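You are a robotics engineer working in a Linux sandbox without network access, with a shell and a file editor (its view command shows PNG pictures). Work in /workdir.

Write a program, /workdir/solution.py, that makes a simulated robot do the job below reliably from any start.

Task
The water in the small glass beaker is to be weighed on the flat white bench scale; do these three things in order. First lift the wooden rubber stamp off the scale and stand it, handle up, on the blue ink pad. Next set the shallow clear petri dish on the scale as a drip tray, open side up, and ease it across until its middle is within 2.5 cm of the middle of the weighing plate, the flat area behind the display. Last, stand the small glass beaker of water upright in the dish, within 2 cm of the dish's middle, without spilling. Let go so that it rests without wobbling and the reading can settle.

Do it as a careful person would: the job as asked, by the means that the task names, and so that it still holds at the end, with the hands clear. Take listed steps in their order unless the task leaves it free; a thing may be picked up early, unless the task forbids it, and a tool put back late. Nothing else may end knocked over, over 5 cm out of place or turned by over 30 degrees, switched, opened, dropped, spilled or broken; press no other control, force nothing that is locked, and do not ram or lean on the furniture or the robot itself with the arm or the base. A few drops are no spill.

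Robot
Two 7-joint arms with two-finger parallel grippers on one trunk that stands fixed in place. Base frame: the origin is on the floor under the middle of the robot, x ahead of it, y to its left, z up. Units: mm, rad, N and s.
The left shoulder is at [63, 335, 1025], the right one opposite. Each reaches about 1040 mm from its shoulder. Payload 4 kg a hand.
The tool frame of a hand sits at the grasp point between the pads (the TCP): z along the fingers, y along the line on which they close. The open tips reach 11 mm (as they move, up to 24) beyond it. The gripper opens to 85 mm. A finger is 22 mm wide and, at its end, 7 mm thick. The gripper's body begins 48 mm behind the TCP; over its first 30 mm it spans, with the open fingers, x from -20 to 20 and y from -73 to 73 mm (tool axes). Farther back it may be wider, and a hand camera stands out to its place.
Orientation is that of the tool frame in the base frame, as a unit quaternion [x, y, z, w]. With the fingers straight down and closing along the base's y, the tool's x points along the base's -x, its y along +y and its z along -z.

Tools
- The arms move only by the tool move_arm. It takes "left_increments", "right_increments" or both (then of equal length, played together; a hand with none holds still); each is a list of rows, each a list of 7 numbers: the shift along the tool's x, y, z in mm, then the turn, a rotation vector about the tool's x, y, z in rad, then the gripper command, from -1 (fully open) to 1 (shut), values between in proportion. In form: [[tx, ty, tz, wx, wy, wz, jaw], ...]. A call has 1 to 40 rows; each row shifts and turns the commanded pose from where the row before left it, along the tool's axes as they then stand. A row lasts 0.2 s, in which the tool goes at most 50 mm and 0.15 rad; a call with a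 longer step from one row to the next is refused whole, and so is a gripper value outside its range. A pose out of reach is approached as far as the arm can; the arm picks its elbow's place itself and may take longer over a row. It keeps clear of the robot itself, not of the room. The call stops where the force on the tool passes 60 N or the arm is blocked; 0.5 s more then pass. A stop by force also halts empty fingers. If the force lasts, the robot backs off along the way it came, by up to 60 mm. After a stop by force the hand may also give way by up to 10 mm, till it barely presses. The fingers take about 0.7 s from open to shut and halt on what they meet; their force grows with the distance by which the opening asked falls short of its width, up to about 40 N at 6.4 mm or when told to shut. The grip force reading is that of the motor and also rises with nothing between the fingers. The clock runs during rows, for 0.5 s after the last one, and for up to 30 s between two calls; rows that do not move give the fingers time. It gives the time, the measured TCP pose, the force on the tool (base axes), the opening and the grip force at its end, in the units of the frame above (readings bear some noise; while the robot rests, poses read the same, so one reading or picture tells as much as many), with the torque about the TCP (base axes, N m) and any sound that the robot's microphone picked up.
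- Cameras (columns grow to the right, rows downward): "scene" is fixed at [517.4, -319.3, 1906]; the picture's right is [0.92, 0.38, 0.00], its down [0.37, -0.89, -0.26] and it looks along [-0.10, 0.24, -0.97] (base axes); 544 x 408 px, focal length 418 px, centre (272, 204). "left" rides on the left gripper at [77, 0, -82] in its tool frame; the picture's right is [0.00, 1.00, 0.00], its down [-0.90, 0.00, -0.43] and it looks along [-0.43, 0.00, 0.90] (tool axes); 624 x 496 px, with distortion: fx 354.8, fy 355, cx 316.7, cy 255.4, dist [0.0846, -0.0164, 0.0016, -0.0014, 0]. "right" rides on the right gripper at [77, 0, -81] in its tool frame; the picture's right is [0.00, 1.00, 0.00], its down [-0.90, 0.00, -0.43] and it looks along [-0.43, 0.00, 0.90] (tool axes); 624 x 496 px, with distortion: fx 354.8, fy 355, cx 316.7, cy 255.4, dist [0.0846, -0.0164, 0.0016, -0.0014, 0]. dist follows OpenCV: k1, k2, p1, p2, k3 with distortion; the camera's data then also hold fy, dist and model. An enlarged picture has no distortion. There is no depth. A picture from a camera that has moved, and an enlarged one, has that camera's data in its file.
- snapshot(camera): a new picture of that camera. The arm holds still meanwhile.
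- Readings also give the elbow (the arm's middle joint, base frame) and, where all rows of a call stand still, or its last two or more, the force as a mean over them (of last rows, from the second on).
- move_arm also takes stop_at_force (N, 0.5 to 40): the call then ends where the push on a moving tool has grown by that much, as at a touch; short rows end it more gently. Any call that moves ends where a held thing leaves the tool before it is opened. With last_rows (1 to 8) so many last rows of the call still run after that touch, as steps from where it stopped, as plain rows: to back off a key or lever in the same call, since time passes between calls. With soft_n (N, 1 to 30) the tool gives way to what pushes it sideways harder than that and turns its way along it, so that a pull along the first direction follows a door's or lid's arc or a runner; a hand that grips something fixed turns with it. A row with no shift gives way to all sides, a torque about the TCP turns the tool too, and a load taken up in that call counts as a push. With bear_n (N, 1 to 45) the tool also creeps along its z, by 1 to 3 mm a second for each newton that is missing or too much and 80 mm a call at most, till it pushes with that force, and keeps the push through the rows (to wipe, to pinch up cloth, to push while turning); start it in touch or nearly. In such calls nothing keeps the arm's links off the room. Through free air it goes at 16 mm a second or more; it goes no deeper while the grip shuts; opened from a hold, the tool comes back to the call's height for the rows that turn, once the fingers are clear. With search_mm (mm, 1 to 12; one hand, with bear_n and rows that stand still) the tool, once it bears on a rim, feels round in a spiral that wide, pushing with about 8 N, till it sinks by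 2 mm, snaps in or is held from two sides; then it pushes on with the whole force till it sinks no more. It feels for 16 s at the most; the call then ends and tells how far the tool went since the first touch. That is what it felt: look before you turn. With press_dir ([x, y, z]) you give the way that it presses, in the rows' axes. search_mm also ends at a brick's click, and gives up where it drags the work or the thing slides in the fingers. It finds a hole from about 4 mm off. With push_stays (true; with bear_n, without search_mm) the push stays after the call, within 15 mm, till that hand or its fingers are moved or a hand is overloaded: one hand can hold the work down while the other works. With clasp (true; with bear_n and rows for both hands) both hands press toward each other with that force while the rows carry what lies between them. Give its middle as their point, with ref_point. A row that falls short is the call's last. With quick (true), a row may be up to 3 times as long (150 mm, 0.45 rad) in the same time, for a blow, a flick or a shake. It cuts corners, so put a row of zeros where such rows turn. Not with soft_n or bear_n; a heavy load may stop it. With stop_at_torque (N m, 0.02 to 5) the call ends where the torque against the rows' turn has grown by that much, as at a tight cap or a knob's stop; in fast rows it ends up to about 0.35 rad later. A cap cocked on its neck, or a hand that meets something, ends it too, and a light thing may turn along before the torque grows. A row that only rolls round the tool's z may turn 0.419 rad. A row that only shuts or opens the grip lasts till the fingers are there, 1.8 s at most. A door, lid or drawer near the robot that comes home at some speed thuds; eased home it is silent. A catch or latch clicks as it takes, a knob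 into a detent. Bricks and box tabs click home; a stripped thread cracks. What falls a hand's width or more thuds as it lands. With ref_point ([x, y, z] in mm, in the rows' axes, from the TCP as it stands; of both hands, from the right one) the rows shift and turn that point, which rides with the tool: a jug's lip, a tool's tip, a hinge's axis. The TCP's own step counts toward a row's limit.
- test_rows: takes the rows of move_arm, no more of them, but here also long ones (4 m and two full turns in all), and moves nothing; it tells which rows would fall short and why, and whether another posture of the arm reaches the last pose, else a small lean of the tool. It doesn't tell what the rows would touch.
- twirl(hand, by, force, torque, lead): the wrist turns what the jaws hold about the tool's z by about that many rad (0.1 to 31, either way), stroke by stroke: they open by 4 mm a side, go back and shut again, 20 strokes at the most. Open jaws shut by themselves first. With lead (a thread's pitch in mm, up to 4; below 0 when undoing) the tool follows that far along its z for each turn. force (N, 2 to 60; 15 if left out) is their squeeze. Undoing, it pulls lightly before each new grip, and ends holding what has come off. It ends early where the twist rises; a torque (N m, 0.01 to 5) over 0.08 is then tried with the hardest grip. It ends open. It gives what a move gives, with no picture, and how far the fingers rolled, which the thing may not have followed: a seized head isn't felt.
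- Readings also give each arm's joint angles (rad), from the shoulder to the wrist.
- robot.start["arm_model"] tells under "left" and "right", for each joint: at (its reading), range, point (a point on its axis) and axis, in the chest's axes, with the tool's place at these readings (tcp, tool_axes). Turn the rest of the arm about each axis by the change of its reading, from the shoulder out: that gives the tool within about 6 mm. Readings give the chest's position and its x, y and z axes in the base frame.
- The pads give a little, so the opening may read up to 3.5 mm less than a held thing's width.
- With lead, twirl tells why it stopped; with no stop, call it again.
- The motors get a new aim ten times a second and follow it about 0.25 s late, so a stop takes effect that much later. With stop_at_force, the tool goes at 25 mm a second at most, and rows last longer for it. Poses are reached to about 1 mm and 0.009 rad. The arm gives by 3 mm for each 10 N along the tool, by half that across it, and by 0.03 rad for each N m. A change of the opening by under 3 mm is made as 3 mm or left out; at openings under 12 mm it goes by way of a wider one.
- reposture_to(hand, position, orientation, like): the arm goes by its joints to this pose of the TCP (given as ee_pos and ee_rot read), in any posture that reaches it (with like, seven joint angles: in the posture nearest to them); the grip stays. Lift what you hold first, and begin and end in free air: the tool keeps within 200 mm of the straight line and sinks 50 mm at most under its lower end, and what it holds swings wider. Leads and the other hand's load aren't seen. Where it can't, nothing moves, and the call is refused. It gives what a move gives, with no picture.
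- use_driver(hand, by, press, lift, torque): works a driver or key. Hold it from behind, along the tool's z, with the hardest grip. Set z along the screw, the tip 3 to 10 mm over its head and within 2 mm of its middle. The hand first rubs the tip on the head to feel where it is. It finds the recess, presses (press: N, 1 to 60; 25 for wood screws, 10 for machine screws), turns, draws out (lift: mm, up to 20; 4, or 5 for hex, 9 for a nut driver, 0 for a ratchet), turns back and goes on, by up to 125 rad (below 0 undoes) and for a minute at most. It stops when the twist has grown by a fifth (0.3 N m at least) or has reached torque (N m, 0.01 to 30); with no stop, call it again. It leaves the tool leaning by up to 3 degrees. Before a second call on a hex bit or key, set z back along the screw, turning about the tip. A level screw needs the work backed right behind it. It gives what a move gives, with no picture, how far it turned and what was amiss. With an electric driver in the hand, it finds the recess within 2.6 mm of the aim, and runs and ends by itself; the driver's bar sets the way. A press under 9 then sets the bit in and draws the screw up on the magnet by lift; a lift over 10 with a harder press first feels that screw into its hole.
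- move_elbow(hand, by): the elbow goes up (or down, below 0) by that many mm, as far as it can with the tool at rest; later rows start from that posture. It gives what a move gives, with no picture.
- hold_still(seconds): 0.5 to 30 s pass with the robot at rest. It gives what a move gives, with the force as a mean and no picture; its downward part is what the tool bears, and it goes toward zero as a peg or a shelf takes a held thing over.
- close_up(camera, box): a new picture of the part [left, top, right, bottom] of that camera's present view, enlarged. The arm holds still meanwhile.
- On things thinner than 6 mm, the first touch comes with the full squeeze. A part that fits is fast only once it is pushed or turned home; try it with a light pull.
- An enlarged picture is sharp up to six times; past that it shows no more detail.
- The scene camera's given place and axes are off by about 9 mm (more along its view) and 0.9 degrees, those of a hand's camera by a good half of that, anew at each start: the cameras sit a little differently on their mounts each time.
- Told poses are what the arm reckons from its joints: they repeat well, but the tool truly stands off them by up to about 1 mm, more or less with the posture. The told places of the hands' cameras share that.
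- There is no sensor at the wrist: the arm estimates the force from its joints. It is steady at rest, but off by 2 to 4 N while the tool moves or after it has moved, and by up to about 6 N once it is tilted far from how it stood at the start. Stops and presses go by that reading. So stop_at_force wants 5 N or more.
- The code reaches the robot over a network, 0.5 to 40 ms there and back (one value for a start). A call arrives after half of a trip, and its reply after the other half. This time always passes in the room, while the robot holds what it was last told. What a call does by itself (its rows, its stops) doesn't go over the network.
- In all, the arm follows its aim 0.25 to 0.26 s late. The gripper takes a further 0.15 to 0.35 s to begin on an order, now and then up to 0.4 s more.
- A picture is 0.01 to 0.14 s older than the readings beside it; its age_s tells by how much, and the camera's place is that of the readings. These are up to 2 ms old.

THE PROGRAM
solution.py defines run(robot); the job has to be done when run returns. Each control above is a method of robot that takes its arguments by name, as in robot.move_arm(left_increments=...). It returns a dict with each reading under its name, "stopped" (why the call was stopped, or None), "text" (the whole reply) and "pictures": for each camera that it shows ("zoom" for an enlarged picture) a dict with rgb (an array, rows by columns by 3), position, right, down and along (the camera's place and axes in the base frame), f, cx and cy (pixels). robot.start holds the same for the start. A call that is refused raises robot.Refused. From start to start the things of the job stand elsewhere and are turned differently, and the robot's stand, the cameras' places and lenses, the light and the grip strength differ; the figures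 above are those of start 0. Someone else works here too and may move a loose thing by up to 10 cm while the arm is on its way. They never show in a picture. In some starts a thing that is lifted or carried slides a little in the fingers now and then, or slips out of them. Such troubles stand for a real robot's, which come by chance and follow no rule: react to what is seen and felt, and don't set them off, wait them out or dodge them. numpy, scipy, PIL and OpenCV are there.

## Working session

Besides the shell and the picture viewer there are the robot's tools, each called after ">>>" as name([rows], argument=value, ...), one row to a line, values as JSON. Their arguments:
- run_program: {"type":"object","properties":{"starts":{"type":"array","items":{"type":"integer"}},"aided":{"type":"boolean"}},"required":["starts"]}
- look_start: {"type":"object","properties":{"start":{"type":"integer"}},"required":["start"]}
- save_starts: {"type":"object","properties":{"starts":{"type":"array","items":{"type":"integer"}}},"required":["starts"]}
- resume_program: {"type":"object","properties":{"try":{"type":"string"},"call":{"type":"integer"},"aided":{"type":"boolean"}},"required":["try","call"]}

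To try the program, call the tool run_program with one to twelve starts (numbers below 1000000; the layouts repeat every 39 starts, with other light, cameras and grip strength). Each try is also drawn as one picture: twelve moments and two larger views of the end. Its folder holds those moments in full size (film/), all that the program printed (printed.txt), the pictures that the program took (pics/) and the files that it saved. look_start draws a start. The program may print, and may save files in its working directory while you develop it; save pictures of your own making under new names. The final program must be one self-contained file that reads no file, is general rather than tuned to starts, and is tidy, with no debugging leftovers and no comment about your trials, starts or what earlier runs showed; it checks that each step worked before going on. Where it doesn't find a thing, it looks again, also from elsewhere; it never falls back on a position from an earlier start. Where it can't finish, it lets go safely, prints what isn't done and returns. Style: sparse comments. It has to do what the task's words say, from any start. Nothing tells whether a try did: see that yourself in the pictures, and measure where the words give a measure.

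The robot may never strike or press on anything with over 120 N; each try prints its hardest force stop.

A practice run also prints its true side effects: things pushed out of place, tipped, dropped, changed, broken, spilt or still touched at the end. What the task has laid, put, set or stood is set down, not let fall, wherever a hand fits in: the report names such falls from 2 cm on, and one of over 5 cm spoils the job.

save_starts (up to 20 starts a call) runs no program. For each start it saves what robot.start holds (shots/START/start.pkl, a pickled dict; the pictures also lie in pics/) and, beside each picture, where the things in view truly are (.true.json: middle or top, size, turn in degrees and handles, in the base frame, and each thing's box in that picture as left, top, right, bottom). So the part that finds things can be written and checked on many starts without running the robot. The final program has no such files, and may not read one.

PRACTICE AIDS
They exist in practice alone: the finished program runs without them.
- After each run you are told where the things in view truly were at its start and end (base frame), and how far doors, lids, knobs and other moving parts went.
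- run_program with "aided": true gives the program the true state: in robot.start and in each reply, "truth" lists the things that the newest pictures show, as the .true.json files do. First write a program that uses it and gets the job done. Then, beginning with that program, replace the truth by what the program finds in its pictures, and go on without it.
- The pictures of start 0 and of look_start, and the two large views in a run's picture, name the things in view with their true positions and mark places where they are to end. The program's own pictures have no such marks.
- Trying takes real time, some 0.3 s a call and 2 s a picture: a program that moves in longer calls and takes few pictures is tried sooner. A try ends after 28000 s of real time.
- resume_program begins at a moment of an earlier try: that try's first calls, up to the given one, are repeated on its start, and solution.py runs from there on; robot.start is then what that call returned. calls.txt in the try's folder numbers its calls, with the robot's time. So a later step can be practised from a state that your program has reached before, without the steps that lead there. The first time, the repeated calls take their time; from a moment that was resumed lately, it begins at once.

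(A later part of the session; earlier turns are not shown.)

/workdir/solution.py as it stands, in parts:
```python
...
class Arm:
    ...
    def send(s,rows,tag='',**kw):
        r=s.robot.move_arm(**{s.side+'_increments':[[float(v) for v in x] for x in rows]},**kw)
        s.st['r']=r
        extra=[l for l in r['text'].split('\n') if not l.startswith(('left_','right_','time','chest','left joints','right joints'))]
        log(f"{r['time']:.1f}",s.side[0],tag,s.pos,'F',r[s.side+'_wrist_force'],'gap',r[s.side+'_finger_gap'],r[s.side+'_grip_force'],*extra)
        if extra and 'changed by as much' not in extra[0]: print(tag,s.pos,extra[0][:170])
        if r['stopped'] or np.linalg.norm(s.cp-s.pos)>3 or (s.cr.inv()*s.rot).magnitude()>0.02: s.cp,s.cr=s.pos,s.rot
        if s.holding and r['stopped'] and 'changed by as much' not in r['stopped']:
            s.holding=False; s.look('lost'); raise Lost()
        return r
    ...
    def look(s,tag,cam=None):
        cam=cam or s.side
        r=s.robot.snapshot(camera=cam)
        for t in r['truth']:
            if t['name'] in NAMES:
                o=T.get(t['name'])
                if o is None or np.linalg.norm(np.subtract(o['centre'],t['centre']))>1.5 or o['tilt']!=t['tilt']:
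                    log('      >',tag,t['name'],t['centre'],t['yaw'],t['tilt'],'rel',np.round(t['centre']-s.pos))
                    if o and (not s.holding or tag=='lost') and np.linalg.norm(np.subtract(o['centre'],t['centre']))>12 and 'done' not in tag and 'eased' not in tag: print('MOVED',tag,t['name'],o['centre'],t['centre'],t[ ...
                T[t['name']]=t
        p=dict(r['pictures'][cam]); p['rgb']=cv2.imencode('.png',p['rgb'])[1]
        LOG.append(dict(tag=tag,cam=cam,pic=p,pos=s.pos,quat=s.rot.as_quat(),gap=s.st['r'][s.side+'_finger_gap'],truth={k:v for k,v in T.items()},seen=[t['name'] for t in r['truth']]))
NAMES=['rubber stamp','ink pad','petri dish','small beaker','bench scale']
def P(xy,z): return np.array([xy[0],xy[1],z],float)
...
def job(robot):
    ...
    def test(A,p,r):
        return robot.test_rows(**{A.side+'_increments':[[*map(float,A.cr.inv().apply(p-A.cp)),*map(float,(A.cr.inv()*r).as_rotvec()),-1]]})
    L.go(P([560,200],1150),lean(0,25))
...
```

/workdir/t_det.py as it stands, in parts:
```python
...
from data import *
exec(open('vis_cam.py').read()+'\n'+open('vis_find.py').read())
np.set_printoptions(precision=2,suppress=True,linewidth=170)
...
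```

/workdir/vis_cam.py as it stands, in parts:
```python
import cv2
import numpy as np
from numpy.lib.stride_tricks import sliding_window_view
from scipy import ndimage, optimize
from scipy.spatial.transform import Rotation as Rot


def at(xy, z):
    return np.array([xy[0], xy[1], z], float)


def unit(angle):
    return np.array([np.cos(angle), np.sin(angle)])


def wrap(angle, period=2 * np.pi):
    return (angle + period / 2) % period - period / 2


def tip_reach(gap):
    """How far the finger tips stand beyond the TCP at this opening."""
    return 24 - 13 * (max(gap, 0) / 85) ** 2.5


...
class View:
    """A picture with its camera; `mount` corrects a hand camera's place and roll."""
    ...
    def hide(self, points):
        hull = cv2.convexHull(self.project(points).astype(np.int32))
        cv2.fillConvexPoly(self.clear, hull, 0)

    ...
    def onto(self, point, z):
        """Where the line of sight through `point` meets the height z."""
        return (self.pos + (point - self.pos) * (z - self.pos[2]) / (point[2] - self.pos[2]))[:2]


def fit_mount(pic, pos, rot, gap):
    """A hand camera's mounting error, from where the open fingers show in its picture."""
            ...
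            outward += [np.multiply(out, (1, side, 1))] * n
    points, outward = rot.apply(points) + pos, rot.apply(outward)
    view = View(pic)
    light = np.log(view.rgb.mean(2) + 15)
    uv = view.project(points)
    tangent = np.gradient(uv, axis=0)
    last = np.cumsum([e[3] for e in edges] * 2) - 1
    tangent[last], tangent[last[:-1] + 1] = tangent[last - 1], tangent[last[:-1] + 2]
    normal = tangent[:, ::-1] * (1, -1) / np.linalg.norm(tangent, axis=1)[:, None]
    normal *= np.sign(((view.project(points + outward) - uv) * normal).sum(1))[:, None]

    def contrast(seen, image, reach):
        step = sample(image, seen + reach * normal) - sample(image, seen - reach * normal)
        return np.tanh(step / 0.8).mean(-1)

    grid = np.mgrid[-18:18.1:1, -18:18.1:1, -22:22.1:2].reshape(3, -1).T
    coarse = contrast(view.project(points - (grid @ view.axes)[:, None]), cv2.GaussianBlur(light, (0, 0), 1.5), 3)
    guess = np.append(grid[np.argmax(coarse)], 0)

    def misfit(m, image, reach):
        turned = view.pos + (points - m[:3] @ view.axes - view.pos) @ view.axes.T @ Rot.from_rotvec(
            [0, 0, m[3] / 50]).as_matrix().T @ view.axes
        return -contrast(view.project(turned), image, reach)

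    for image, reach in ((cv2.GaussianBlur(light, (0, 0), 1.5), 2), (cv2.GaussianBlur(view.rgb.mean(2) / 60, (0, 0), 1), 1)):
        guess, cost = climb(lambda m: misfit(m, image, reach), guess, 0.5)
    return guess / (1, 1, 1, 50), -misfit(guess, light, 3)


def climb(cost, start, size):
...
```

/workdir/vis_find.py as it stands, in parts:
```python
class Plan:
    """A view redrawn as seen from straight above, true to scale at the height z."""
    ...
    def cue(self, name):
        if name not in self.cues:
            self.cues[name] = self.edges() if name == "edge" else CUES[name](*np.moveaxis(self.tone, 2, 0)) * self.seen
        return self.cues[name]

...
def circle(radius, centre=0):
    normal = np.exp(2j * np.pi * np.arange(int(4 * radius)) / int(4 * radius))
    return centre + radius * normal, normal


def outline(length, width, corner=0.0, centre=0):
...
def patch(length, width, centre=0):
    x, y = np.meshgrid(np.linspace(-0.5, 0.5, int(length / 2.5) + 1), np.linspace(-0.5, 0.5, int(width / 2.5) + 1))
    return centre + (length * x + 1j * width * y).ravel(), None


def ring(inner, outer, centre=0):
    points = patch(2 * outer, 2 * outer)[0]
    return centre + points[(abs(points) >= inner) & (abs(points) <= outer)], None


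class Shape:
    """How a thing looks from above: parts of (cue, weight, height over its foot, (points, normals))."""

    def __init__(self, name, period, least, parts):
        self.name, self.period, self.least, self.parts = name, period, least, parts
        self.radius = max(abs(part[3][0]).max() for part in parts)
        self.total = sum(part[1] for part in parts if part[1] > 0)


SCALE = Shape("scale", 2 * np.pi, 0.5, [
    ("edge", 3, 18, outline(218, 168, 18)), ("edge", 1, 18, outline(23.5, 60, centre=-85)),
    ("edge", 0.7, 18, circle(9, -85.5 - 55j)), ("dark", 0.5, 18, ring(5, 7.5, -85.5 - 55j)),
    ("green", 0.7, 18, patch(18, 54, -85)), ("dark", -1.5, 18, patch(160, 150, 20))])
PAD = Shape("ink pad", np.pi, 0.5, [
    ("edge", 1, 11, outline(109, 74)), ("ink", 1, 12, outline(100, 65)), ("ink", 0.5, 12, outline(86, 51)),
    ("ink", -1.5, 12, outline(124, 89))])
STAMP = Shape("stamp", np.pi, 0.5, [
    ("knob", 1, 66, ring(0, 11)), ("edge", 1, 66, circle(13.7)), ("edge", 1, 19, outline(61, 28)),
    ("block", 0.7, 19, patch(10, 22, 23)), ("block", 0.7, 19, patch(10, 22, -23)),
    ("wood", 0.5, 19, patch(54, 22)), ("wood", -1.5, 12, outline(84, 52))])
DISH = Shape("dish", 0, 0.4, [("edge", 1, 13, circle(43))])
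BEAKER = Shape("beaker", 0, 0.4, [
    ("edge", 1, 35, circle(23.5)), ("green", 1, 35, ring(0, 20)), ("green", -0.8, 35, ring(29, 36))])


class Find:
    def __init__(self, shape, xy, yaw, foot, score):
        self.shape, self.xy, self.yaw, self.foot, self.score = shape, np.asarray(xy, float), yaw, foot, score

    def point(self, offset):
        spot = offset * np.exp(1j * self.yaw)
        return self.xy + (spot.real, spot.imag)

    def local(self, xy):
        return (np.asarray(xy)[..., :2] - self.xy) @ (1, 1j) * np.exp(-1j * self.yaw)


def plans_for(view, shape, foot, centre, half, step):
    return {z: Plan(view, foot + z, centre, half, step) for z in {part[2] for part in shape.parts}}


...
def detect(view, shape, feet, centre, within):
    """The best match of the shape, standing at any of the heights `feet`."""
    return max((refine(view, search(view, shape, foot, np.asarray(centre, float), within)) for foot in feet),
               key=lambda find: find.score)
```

```bash
cd /workdir && python - <<'E'
s=open('vis_find.py').read()
a=s.index('class Shape:');b=s.index('def plans_for')
s=s[:a]+'''class Shape:
    """A thing's size and its look from above: parts of (cue, weight, height over its foot, (points, normals))."""

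    def __init__(self, name, size, corner, period, least, parts):
        self.name, self.size, self.corner = name, size, corner
        self.period, self.least, self.parts = period, least, parts
        self.radius = max(abs(part[3][0]).max() for part in parts)
        self.total = sum(part[1] for part in parts if part[1] > 0)


SCALE = Shape("scale", (220, 170, 18), 18, 2 * np.pi, 0.52, [
    ("edge", 3, 18, outline(218, 168, 18)), ("edge", 1, 18, outline(23.5, 60, centre=-85)),
    ("edge", 0.7, 18, circle(9, -85.5 - 55j)), ("dark", 0.5, 18, ring(5, 7.5, -85.5 - 55j)),
    ("green", 0.7, 18, patch(18, 54, -85)), ("dark", -1.5, 18, patch(160, 150, 20))])
PAD = Shape("ink pad", (110, 75, 12), 0, np.pi, 0.55, [
    ("edge", 1, 11, outline(109, 74)), ("ink", 1, 12, outline(100, 65)), ("ink", 0.5, 12, outline(86, 51)),
    ("ink", -1.5, 12, outline(124, 89))])
STAMP = Shape("stamp", (62, 30, 77), 0, np.pi, 0.55, [
    ("knob", 1, 66, ring(0, 11)), ("edge", 1, 66, circle(13.7)), ("edge", 1, 19, outline(61, 28)),
    ("block", 0.7, 19, patch(10, 22, 23)), ("block", 0.7, 19, patch(10, 22, -23)),
    ("wood", 0.5, 19, patch(54, 22)), ("wood", -1.5, 12, outline(84, 52))])
DISH = Shape("dish", (88, 88, 14), 44, 0, 0.6, [("edge", 1, 13, circle(43)), ("dark", -0.5, 4, ring(0, 38))])
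BEAKER = Shape("beaker", (58, 58, 73), 29, 0, 0.6, [
    ("edge", 1, 35, circle(23.5)), ("green", 1, 35, ring(0, 20)), ("green", -0.8, 35, ring(29, 36))])


class Find:
    """A thing as it was seen: its middle, its turn and the height of its foot."""

    def __init__(self, shape, xy, yaw, foot, score):
        self.shape, self.xy, self.yaw, self.foot, self.score = shape, np.asarray(xy, float), yaw, foot, score
        self.top = foot + shape.size[2]

    def point(self, offset):
        spot = offset * np.exp(1j * self.yaw)
        return self.xy + np.stack([spot.real, spot.imag], -1)

    def border(self, margin=0):
        length, width, _ = self.shape.size
        return self.point(outline(length + 2 * margin, width + 2 * margin, self.shape.corner + margin)[0][::4])

    def distance(self, xy):
        """How far points lie outside the outline; below zero inside."""
        local = (xy - self.xy) @ (1, 1j) * np.exp(-1j * self.yaw)
        length, width, _ = self.shape.size
        a, b = abs(local.real) - length / 2 + self.shape.corner, abs(local.imag) - width / 2 + self.shape.corner
        return np.hypot(np.maximum(a, 0), np.maximum(b, 0)) + np.minimum(np.maximum(a, b), 0) - self.shape.corner


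'''+s[b:]
open('vis_find.py','w').write(s)
s=open('vis_cam.py').read()
s=s.replace('''def at(xy, z):
    return np.array([xy[0], xy[1], z], float)
''','''def at(xy, z):
    xy = np.asarray(xy, float)[..., :2]
    return np.concatenate([xy, np.broadcast_to(z, xy.shape[:-1])[..., None]], -1)
''').replace('''from scipy import ndimage, optimize
''','''from numpy.linalg import norm
from scipy import ndimage, optimize
from scipy.spatial import KDTree
''').replace('np.linalg.norm(','norm(')
open('vis_cam.py','w').write(s)
s=open('vis_find.py').read().replace('np.linalg.norm(','norm(')
open('vis_find.py','w').write(s)
E
cat > arm.py <<'E'
class Trouble(Exception):
    """Something went wrong that another attempt may put right."""


def lean(heading, tilt):
    """Fingers down and tipped forward by `tilt` degrees, with the camera on the far side."""
    return Rot.from_euler("ZYX", [heading, -np.radians(tilt), np.pi])


def spin(angle):
    return Rot.from_rotvec(np.multiply.outer(angle, (0, 0, 1.0)))


def hand_outline(gap):
    """Points on the outside of the gripper and its camera, in the tool frame."""
    tip, inner = tip_reach(gap), gap / 2
    sections = [(11, inner + 8, tip), (11, inner + 17, tip - 15), (16, inner + 32, tip - 45), (21, 55 + gap / 4.5, -48)]
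    points = [(a * x, b * y, z) for x, y, z in sections for a in (-1, 1) for b in (-1, -0.5, 0.5, 1)]
    return np.array(points + [(x, y, z) for x, z in ((55, -70), (100, -75), (-75, -110)) for y in (-25, 25)])


class Arm:
    def __init__(self, robot, side):
        self.robot, self.side = robot, side
        self.sign = 1 if side == "left" else -1
        self.jaw, self.held, self.mount = -1.0, 0.0, None
        self.read(robot.start)
        self.aim, self.facing = self.pos, self.rot

    def read(self, reply):
        self.pos = np.array(reply[self.side + "_ee_pos"], float)
        self.rot = Rot.from_quat(reply[self.side + "_ee_rot"])
        self.gap = reply[self.side + "_finger_gap"]
        self.joints = reply[self.side + "_joint angles"]

    def heading(self, xy):
        """The direction away from the shoulder, in which the arm reaches farthest."""
        return np.arctan2(xy[1] - SHOULDER[1] * self.sign, xy[0] - SHOULDER[0])

    def rows(self, points, frames):
        """The rows that lead from the first of these poses through the others."""
        back = frames[:-1].inv()
        steps = np.c_[back.apply(np.diff(points, axis=0)), (back * frames[1:]).as_rotvec(), np.full(len(back), self.jaw)]
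        return {self.side + "_increments": steps.tolist()}

    def reaches(self, *poses):
        points = np.array([self.aim] + [pos for pos, _ in poses])
        frames = Rot.concatenate([self.facing] + [rot for _, rot in poses])
        return "every row is in reach" in self.robot.test_rows(**self.rows(points, frames))["text"]

    def send(self, points, frames, **guard):
        """Play the poses in one call; tell whether a touch ended it."""
        reply = self.robot.move_arm(**self.rows(points, frames), **guard)
        self.read(reply)
        stopped = reply["stopped"] or ""
        off = norm(points[-1] - self.pos) + 150 * (frames[-1].inv() * self.rot).magnitude()
        self.aim, self.facing = (self.pos, self.rot) if stopped or off > 7 else (points[-1], frames[-1])
        if self.held and ("left the tool" in stopped or self.gap < self.held / 2):
            self.held = 0.0
            raise Trouble("the thing slipped out of the fingers")
        touched = bool(guard) and "changed by as much" in stopped
        if not touched and (stopped or off > 12):
            raise Trouble(f"the {self.side} hand did not get there: {stopped or 'out of reach'}")
        return touched

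    def go(self, path, rot=None, pace=40, feel=False):
        """Follow a line or path at up to `pace` mm a row; with `feel`, stop at a touch and tell of it."""
        path = np.vstack([self.aim, path])
        along = np.r_[0, np.cumsum(norm(np.diff(path, axis=0), axis=1))]
        turn = np.zeros(3) if rot is None else (self.facing.inv() * rot).as_rotvec()
        count = int(max(along[-1] / pace, norm(turn) / 0.14) * (1 if feel else 1.5)) + 1
        share = np.linspace(0, 1, count + 1)
        if not feel:
            share = share ** 2 * (3 - 2 * share)
        points = np.column_stack([np.interp(share * along[-1], along, axis) for axis in path.T])
        frames = self.facing * Rot.from_rotvec(np.outer(share, turn))
        guard = {"stop_at_force": 6} if feel else {}
        return any(self.send(points[i:i + 41], frames[i:i + 41], **guard) for i in range(0, count, 40))

    def lower(self, expected, lowest):
        """Go down till something bears; a touch above the expected height has to be felt twice."""
        last = np.inf
        for _ in range(5):
            if not self.go(at(self.aim, lowest), pace=1.5, feel=True):
                break
            if self.pos[2] < expected + 3 or last - self.pos[2] < 1.5:
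                return
            last = self.pos[2]
            self.go(self.aim + (0, 0, 2))
        raise Trouble("nothing was felt below the hand")

    def grip(self, gap):
        self.jaw, self.held = 1 - 2 * gap / OPEN, 0.0
        self.send(np.array([self.aim] * 3), Rot.concatenate([self.facing] * 3))

    def take(self, least, most):
        self.grip(0)
        if not least < self.gap < most:
            raise Trouble(f"the fingers shut to {self.gap:.0f} mm")
        self.held = self.gap

    def back_out(self):
        """Draw the fingers back the way they point, up to a height that clears the loose things."""
        if self.aim[2] < TRAVEL - 1:
            axis = self.facing.apply([0, 0, 1])
            self.go(self.aim + axis * (TRAVEL - self.aim[2]) / axis[2], pace=20)

    def park(self):
        self.back_out()
        self.go((400, 340 * self.sign, LOOKOUT), lean(0, 20))

    def picture(self):
        return self.robot.snapshot(camera=self.side)["pictures"][self.side]

    def look(self):
        return View(self.picture(), self.mount, (self.pos, self.rot, self.gap))

    def prepare(self):
        """Roll the camera to the far side and gauge its mounting by the fingers against the bench."""
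        self.go((400, 340 * self.sign, LOOKOUT))
        if self.rot.apply([1, 0, 0])[0] < 0:
            roll = -np.pi * np.sign(self.joints[6]) * self.sign
            self.send(np.array([self.aim] * 9), self.facing * spin(np.linspace(0, roll, 9)))
        brightest = 0
        for y in (310, 170):
            self.go((600, y * self.sign, LOOKOUT), lean(0, 45))
            pic = self.picture()
            brightest = np.maximum(brightest, pic["rgb"])
        self.mount = fit_mount({**pic, "rgb": brightest}, self.pos, self.rot, self.gap)
E
cat > job.py <<'E'
class Job:
    def __init__(self, robot):
        self.robot = robot
        self.arms = {1: Arm(robot, "left"), -1: Arm(robot, "right")}
        self.arm = self.arms[1]
        self.things = {}
        self.clutter = KDTree([(0, 0)])
        self.release_gap, self.hang = OPEN, 0.0
        self.beaker_home = None

    # Looking

    def use_arm_for(self, xy):
        """Take the arm on that side of the scale, with the other one out of its way."""
        aside = xy[1] - (self.things[SCALE].xy[1] if SCALE in self.things else 0)
        if abs(aside) > 90 and self.arm.sign * aside < 0:
            self.arm.park()
            self.arm = self.arms[-self.arm.sign]
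        return self.arm

    def look_down(self, xy):
        arm = self.use_arm_for(xy)
        arm.back_out()
        if arm.gap < OPEN - 5:
            arm.grip(OPEN)
        farthest = self.things[SCALE].xy[0] - 20 if SCALE in self.things else np.inf
        arm.go((min(xy[0] - 70, farthest), xy[1], LOOKOUT), lean(arm.heading(xy) / 3, 28))
        return arm.look()

    def support(self, shape, xy):
        """The height of what bears a thing whose middle is there."""
        bearers = {STAMP: {SCALE: 18, PAD: 12}, DISH: {SCALE: 18}, BEAKER: {SCALE: 18, DISH: 4}}.get(shape, {})
        return max([BENCH] + [thing.foot + bearers[thing.shape] for thing in self.things.values()
                              if thing.shape in bearers and thing.distance(xy) < 0])

    def match(self, view, shape, centre, within):
        spots = [centre] + [thing.xy for thing in self.things.values() if thing.distance(centre) < within]
        feet = {BENCH} | {self.support(shape, xy) for xy in spots}
        find = detect(view, shape, feet, centre, within)
        foot = self.support(shape, find.xy)
        if foot != find.foot:
            mark = find.foot + shape.parts[0][2]
            find = detect(view, shape, [foot], view.onto(at(find.xy, mark), mark + foot - find.foot), 10)
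        return find

    def spot(self, view, shape, centre, within):
        """Note and return the thing if this view shows it near `centre`."""
        find = self.match(view, shape, np.asarray(centre, float)[:2], within)
        if find.score >= shape.least:
            self.things[shape] = find
            return find

    def locate(self, shape):
        """Look for a thing from above its last place, then from elsewhere along the bench."""
        middle = self.things[SCALE].xy if SCALE in self.things else np.array([REACH, 0])
        last = self.things[shape].xy if shape in self.things else middle
        elsewhere = sorted((middle + (x, y) for x in (-60, 50) for y in (-400, -220, 0, 220, 380)), key=lambda xy: norm(xy - last))
        for xy in [last] + elsewhere:
            view = self.look_down(xy)
            if self.spot(view, shape, xy, 170):
                return view
        raise Trouble(f"the {shape.name} was not found")

    def survey(self):
        for arm in self.arms[-1], self.arms[1]:
            arm.prepare()
            arm.park()
        views = [self.locate(SCALE)]
        scale = self.things[SCALE]
        views += [self.look_down(scale.xy + (0, y)) for y in (240, -280)]
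        for shape in PAD, STAMP, DISH, BEAKER:
            best = max((self.match(view, shape, view.pos[:2] + (40, 0), 190) for view in views), key=lambda find: find.score)
            if best.score >= shape.least:
                self.things[shape] = best
            else:
                self.locate(shape)
        points = np.vstack([clutter_in(view, self.things.values()) for view in views])
        self.clutter = KDTree(np.vstack([(0, 0), points[points[:, 0] > scale.border()[:, 0].min() + 15]]))

    # Planning

    def room(self, points, moved):
        """The least distance from these points to the other things that stand higher than `moved` does."""
        xy, z = points[:, :2], points[:, 2]
        gaps = [np.hypot(self.clutter.query(xy)[0], np.maximum(z - CLUTTER_TOP, 0))]
        gaps += [np.hypot(np.maximum(thing.distance(xy), 0), np.maximum(z - thing.top, 0))
                 for thing in self.things.values() if thing.shape is not moved.shape and thing.top > moved.foot + 1]
        return np.min(gaps)

    def route(self, thing, pos, rot, goal, turn, bend):
        """The TCP's way for a carry just clear of the flat things, and the room that it leaves."""
        share = np.linspace(0, 1, 16)
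        line = goal - thing.xy
        xy = thing.xy + np.outer(share, line) + np.outer(np.sin(np.pi * share), unit(np.arctan2(line[0], -line[1]))) * bend
        foot = np.full(len(xy), BENCH)
        for flat in self.things.values():
            if flat.shape is not thing.shape and flat.shape.size[2] < 30:
                beyond = np.maximum(flat.distance(xy) - thing.shape.size[0] / 2 - 6, 0)
                foot = np.maximum(foot, flat.top - 0.6 * beyond)
        feet, turns, base = at(xy, foot + CLEARANCE), spin(turn * share), at(thing.xy, thing.foot)
        body = np.vstack([pos + rot.apply(hand_outline(thing.shape.size[1] % 88)), at(thing.border(), thing.foot)]) - base
        swept = np.einsum("nij,mj->nmi", turns.as_matrix(), body) + feet[:, None]
        overhang = max(self.things[SCALE].border()[:, 0].min() + 30 - xy[:, 0].min(), 0)
        return feet + turns.apply(pos - base), self.room(swept.reshape(-1, 3), thing) - overhang / 2

    def plan(self, thing, grasps, goal, turns, gap):
        """Of the (cost, pos, rot) grasps and their (cost, turn) carries, the roomiest pair in reach."""
        options = []
        for cost, pos, rot in grasps:
            hand = pos + rot.apply(hand_outline(gap))
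            room = self.room(np.vstack([hand + rot.apply([0, 0, -back]) for back in (0, 30)]), thing)
            for more, turn in turns(rot):
                for bend in (0, 25, -25, 50, -50):
                    path, free = self.route(thing, pos, rot, goal, turn, bend)
                    merit = min(room, 18) + min(free, 13) + 3 * min(room, free, 6) - cost - more - abs(bend) / 25
                    options.append((merit, pos, rot, turn, bend, path[-1]))
                    if free > 13:
                        break
        for _, pos, rot, turn, bend, end in sorted(options, key=lambda option: -option[0])[:60]:
            if self.arm.reaches((pos, rot), (end, spin(turn) * rot)):
                return pos, rot, turn, bend
        raise Trouble(f"the {thing.shape.name} is out of reach")

    # Handling

    def close_in(self, shape, plan, gap, stages):
        """Near a thing in stages with a look at each; begin anew when it is not where it was."""
        for _ in range(8):
            thing = self.things[shape]
            pos, rot, turn, bend = plan(thing)
            self.arm.back_out()
            if abs(self.arm.gap - gap) > 3:
                self.arm.grip(gap)
            self.release_gap = gap
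            axis = rot.apply([0, 0, 1])
            for back, pace in zip(((pos[2] - TRAVEL - 10) / axis[2], stages), (40, 20)):
                self.arm.go(pos - back * axis, rot, pace)
                seen = self.spot(self.arm.look(), shape, thing.xy, 120)
                if seen is None or norm(seen.xy - thing.xy) > 7:
                    break
                pos = pos + at(seen.xy - thing.xy, seen.foot - thing.foot)
                thing = seen
            else:
                self.arm.go(pos - stages * axis)
                return thing, pos, turn, bend
            self.arm.back_out()
            if seen is None:
                self.locate(shape)
        raise Trouble(f"the {shape.name} does not stay in its place")

    def carry(self, thing, goal, turn, bend, pace):
        arm = self.arm
        self.hang = arm.aim[2] - thing.foot
        path, _ = self.route(thing, arm.aim, arm.facing, goal, turn, bend)
        arm.go(path[0], pace=6)
        arm.go(path[1:], spin(turn) * arm.facing, pace)

    def set_down(self, foot):
        self.arm.lower(foot + self.hang, BENCH + self.hang - 8)

    def let_go(self):
        """Set down whatever is held, open the fingers and draw them back."""
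        if self.arm.held:
            with suppress(Trouble):
                self.set_down(BENCH)
        if self.arm.aim[2] < TRAVEL - 1:
            self.arm.grip(self.release_gap)
            self.arm.back_out()

    # The stamp

    def plan_stamp(self, stamp):
        pad = self.things[PAD]
        arm = self.use_arm_for(pad.xy)
        grasps = [(4 * abs(aside) + (tilt - 28) / 3, at(stamp.xy, stamp.foot + 57), lean(arm.heading(stamp.xy) + aside, tilt))
                  for aside in (0, -0.4, 0.4, -0.8) for tilt in (28, 40)]

        def turns(rot):
            ahead = wrap(arm.heading(pad.xy) - rot.as_euler("ZYX")[0])
            square = wrap(pad.yaw - stamp.yaw - ahead, np.pi)
            return [(4 * abs(square * k) + 9 * abs(square * (1 - k)), ahead + square * k) for k in (1, 0.6, 0.3, 0) if abs(square * k) < 1]

        return self.plan(stamp, grasps, pad.xy, turns, OPEN)

    def move_stamp(self):
        stamp, pos, turn, bend = self.close_in(STAMP, self.plan_stamp, OPEN, 45)
        arm = self.arm
        if arm.go(pos, pace=5, feel=True):
            raise Trouble("the fingers met something beside the stamp")
        arm.take(22, 34)
        self.release_gap = 55
        for _ in range(4):
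            goal = self.things[PAD].xy
            self.carry(stamp, goal, turn, bend, 22)
            self.things[STAMP] = stamp = Find(STAMP, goal, stamp.yaw + turn, arm.aim[2] - self.hang, 1)
            pad = self.spot(arm.look(), PAD, goal, 120)
            if pad is None or norm(pad.xy - goal) < 5:
                break
            turn, bend = np.clip(wrap(pad.yaw - stamp.yaw, np.pi), -0.3, 0.3), 0
        self.set_down(self.things[PAD].top)
        self.let_go()

    def stamp_is_set(self):
        view = self.locate(PAD)
        pad = self.things[PAD]
        if not self.spot(view, STAMP, pad.xy, 100):
            self.locate(STAMP)
        return pad.distance(self.things[STAMP].border()).max() < 1

    # The dish

    def pan(self):
        return self.things[SCALE].point(PAN_OFFSET)

    def plan_dish(self, dish):
        arm = self.use_arm_for(dish.xy)
        final = arm.heading(self.pan())
        grasps = []
        for aside in np.arange(-1.2, 1.3, 0.3):
            for side in (1, -1):
                for tilt in (11, 18):
                    heading = arm.heading(dish.xy) + aside
                    rim = dish.xy + side * 42 * unit(heading + np.pi / 2) - 18 * np.sin(np.radians(tilt)) * unit(heading)
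                    cost = 4 * abs(aside) + (side != arm.sign) + (tilt - 11)
                    grasps.append((cost, at(rim, dish.foot + 29.3), lean(heading, tilt)))
        beside = self.pan() + EASE * arm.sign * unit(final + np.pi / 2)
        return self.plan(dish, grasps, beside, lambda rot: [(0, wrap(final - rot.as_euler("ZYX")[0]))], 28)

    def move_dish(self):
        dish, pos, turn, bend = self.close_in(DISH, self.plan_dish, 28, 21)
        arm = self.arm
        arm.go(at(pos, arm.aim[2] - 3))
        arm.lower(pos[2], pos[2] - 8)
        arm.go(arm.aim + (0, 0, 1.2))
        arm.take(2, 9)
        self.release_gap = 14
        across = -arm.sign * unit(arm.heading(self.pan()) + np.pi / 2)
        self.things[DISH] = dish
        self.carry(dish, self.pan() - EASE * across, turn, bend, 20)
        self.set_down(self.things[SCALE].top)
        self.things[DISH] = Find(DISH, self.pan(), 0, self.things[SCALE].top, 1)
        arm.go(arm.aim + (0, 0, 1))
        arm.grip(14)
        arm.go(arm.aim + at((EASE + 4.5) * across, 0), pace=4)
        arm.go(arm.aim - at(4.5 * across, 0))
        arm.back_out()

    def dish_is_set(self, within=14):
        view = self.locate(SCALE)
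        if not self.spot(view, DISH, self.pan(), 120):
            self.locate(DISH)
        return norm(self.things[DISH].xy - self.pan()) < within

    # The beaker

    def stand_beaker(self, goal):
        def plan(beaker):
            arm = self.use_arm_for(beaker.xy)
            grasps = [(4 * abs(aside) + (tilt - 36) / 3, at(beaker.xy, beaker.foot + 45), lean(arm.heading(beaker.xy) + aside, tilt))
                      for aside in (0, -0.4, 0.4, -0.8, 0.8) for tilt in (36, 46)]
            return self.plan(beaker, grasps, goal, lambda rot: [(0, wrap(arm.heading(goal) - rot.as_euler("ZYX")[0]))], OPEN)

        beaker, pos, turn, bend = self.close_in(BEAKER, plan, OPEN, 60)
        arm = self.arm
        if arm.go(pos, pace=5, feel=True):
            raise Trouble("the fingers met something beside the beaker")
        arm.take(48, 60)
        if beaker.foot == BENCH:
            self.beaker_home = beaker.xy
        self.carry(beaker, goal, turn, bend, 15)
        self.things[BEAKER] = Find(BEAKER, goal, 0, self.support(BEAKER, goal), 1)
        self.set_down(self.things[BEAKER].foot)
        self.let_go()

    def move_beaker(self):
        if norm(self.things[DISH].xy - self.pan()) > 20:
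            if self.things[BEAKER].foot > BENCH:
                self.stand_beaker(self.beaker_home)
            self.repeat(self.move_dish, self.dish_is_set)
        self.stand_beaker(self.things[DISH].xy)

    def beaker_is_set(self):
        view = self.locate(SCALE)
        for shape in DISH, BEAKER:
            if not self.spot(view, shape, self.pan(), 120):
                self.locate(shape)
        dish, beaker = self.things[DISH], self.things[BEAKER]
        return norm(dish.xy - self.pan()) < 20 and norm(beaker.xy - dish.xy) < 13

    def repeat(self, step, check):
        trouble = "it did not end in its place"
        for _ in range(ATTEMPTS):
            try:
                step()
            except Trouble as why:
                trouble = why
                self.let_go()
            if check():
                return
        raise Trouble(trouble)


def run(robot):
    job = Job(robot)
    todo = [("the stamp is not stood on the ink pad", job.move_stamp, job.stamp_is_set),
            ("the dish is not set in the middle of the scale", job.move_dish, job.dish_is_set),
            ("the beaker is not stood in the dish", job.move_beaker, job.beaker_is_set)]
    try:
        job.survey()
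        while todo:
            job.repeat(*todo[0][1:])
            todo.pop(0)
        print("Done: the stamp stands on the ink pad, and the beaker in the dish on the scale.")
    except (Trouble, robot.Refused) as why:
        print(f"Not done ({why}): " + "; ".join(text for text, _, _ in todo) + ".")
    with suppress(Trouble, robot.Refused):
        job.let_go()
        job.arm.park()
    robot.hold_still(seconds=2)
E
cat >> vis_find.py <<'E'



def clutter_in(view, things):
    """Points of the bench that are covered by something dark other than the known things."""
    for thing in things:
        view.hide(np.vstack([at(thing.border(14), z) for z in (thing.foot, thing.top)]))
    plan = Plan(view, BENCH, view.pos + (60, 0, 0), 240, 2.5)
    dark = cv2.morphologyEx(np.uint8(plan.cue("dark") > 0.5), cv2.MORPH_OPEN, np.ones((2, 2)))
    return plan.xy[dark > 0][::3]
E
python - <<'E'
s=open('/workdir/vis_cam.py').read()
s=s.replace('''import cv2
import numpy''','''"""Stand the stamp on the ink pad, ease the dish to the middle of the scale and stand the beaker in it."""
from contextlib import suppress

import cv2
import numpy''').replace('''Rotation as Rot

''','''Rotation as Rot

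# Lengths are in mm, in the base frame.
BENCH = 910.0
CLUTTER_TOP = BENCH + 110
TRAVEL = BENCH + 130
LOOKOUT = BENCH + 235
SHOULDER = (63, 335)
REACH = 600.0
OPEN = 85.0
CLEARANCE = 15.0
PAN_OFFSET = 18
EASE = 30.0
ATTEMPTS = 6

''',1).replace("    return guess / (1, 1, 1, 50), -misfit(guess, light, 3)","    return guess / (1, 1, 1, 50)").replace("guess, cost = climb(lambda m","guess, _ = climb(lambda m")
open('/workdir/vis_cam.py','w').write(s)
E
cat > dev.py <<'E'


# ---- development wrapper ----
import pickle, time, traceback
_LOG, _TXT, _T = [], [], {}
_NAMES = {'rubber stamp': 'stamp', 'ink pad': 'ink pad', 'petri dish': 'dish', 'small beaker': 'beaker', 'bench scale': 'scale'}
_NOW = {'t': 0, 'n': 0}
np.set_printoptions(precision=1, suppress=True, linewidth=200)
def _log(*a): _TXT.append(f"{_NOW['t']:.1f} #{_NOW['n']} " + ' '.join(map(str, a)))
def _say(*a): _log('!!', *a); print(f"{_NOW['t']:.0f}s", *a)
def _where():
    return '/'.join(f.name for f in traceback.extract_stack()[:-2] if f.name not in ('run', '_run0', 'send', '<genexpr>', '<module>', 'repeat', 'call', 'wrapped', 'picture', 'look') and 'solution' in f.filename)
class _Robot:
    def __init__(s, robot): s.robot = robot; s.start = robot.start; s.Refused = robot.Refused; s.note(robot.start)
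    def note(s, r):
        for t in r.get('truth', []):
            n = _NAMES.get(t['name'])
            if not n: continue
            o = _T.get(n)
            if o is None or norm(np.subtract(o['centre'], t['centre'])) > 1.5 or o['tilt'] != t['tilt']:
                _log('      >', n, t['centre'], t['yaw'], t['tilt'])
            _T[n] = t
    def __getattr__(s, name):
        def call(**kw):
            r = getattr(s.robot, name)(**kw)
            _NOW['n'] += 1
            _NOW['t'] = r.get('time', _NOW['t'])
            if name == 'move_arm':
                side = 'left' if 'left_increments' in kw else 'right'
                _log(side[0], _where(), r[side + '_ee_pos'], 'F', r[side + '_wrist_force'], 'gap', r[side + '_finger_gap'], (r['stopped'] or '')[:75], 'OUT OF REACH' if 'out of reach' in r['text'] else '')
            if name == 'test_rows' and 'every row' not in r['text']: _log('  unreachable')
            if name == 'snapshot':
                s.note(r)
                cam = kw['camera']; p = dict(r['pictures'][cam]); p['rgb'] = cv2.imencode('.png', p['rgb'])[1]
                arm = _JOB[0].arms[1 if cam == 'left' else -1]
                _LOG.append(dict(tag=_where(), cam=cam, pic=p, pos=arm.pos, quat=arm.rot.as_quat(), gap=arm.gap, mount=arm.mount, truth=dict(_T), t=_NOW['t'], n=_NOW['n']))
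                _log('  pic', len(_LOG) - 1, _where())
            return r
        return call
_JOB = []
_init0 = Job.__init__
def _init(s, robot): _init0(s, robot); _JOB.append(s)
Job.__init__ = _init
_match0 = Job.match
def _match(s, view, shape, centre, within):
    f = _match0(s, view, shape, centre, within)
    t = _T.get(shape.name.replace('fallen ', ''))
    _log('    match', shape.name, f.xy, f'yaw {np.degrees(f.yaw):.0f} foot {f.foot:.0f} score {f.score:.2f}', '' if t is None else f"err {f.xy - t['centre'][:2]}", 'ok' if f.score >= shape.least else 'NO')
    return f
Job.match = _match
_plan0 = Job.plan
def _plan(s, thing, *a):
    r = _plan0(s, thing, *a); _log('    plan', thing.shape.name, r[0], np.degrees(r[1].as_euler('ZYX')[:2]), *[np.round(x, 2) for x in r[2:]]); return r
Job.plan = _plan
def _tinit(s, *a): Exception.__init__(s, *a); _say('trouble:', *a, '@', _where().replace('/go', '')[-40:])
Trouble.__init__ = _tinit
_run0 = run
def run(robot):
    t0 = time.process_time()
    try: _run0(_Robot(robot))
    finally:
        _log('cpu', time.process_time() - t0, 'mounts', *[a.mount for a in _JOB[0].arms.values()])
        pickle.dump(_LOG, open('log.pkl', 'wb')); open('log.txt', 'w').write('\n'.join(_TXT))
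        np.save('clutter.npy', _JOB[0].clutter.data)
E
cat > build.py <<'E'
import sys
s='\n\n\n'.join(open(f).read().strip('\n') for f in ['vis_cam.py','vis_find.py','arm.py','job.py'])+'\n'
s=s.replace('\n\n\n\n','\n\n\n')
open('clean.py','w').write(s)
for extra in sys.argv[1:]: s+=open(extra).read()
open('solution.py','w').write(s)
compile(s,'solution.py','exec')
print(len(s.split('\n')),'lines')
E
python build.py dev.py && python -m pyflakes clean.py 2>&1 | head
```

```text
846 lines
python3.13: No module named pyflakes
```

>>> run_program(starts=[1], aided=true)

```text
start 1: the program ran to its end; ended at 160 s after 94 calls; force stops 0; side effects: none; picture: runs/008_start1/film.png
truly, at the start (base frame, mm): rubber stamp middle [647.0, 19.0, 966.0], turned 149.0 degrees; ink pad middle [575.0, -196.0, 916.0], turned 29.0 degrees; petri dish middle [570.0, 190.0, 917.0], turned -90.0 degrees; bench scale pan top [638.0, 0.0, 928.0], turned -90.0 degrees; small beaker middle [687.0, 172.0, 947.0], turned -71.0 degrees; bench scale tare button middle [534.0, -55.0, 929.0], slid to -0.0 (shut 0.0, open 2.0); bench scale middle [620.0, 0.0, 919.0], turned -90.0 degrees
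truly, at the end (base frame, mm): rubber stamp middle [574.0, -196.0, 960.0], turned -148.0 degrees; ink pad middle [575.0, -196.0, 916.0], turned 29.0 degrees; petri dish middle [640.0, 4.0, 935.0], turned -70.0 degrees; bench scale pan top [638.0, 0.0, 928.0], turned -90.0 degrees; small beaker middle [643.0, 7.0, 969.0], turned -86.0 degrees; sieve lid middle [680.0, 444.0, 972.0], turned -90.0 degrees; test sieve middle [680.0, 444.0, 944.0], turned -122.0 degrees; sieve pan middle [680.0, 444.0, 920.0], turned -90.0 degrees; bench scale tare button middle [534.0, -55.0, 929.0], slid to -0.0 (shut 0.0, open 2.0); long wing bolt middle [806.0, -320.0, 965.0], turned 152.0 degrees; long wing bolt middle [806.0, -264.0, 965.0], turned 78.0 degrees
truly, parts that move: bench scale tare button slides from 0 (shut) to 2 (open) mm: -0 at the start, -0 to -0 on the way, -0 at the end
Done: the stamp stands on the ink pad, and the beaker in the dish on the scale.
```

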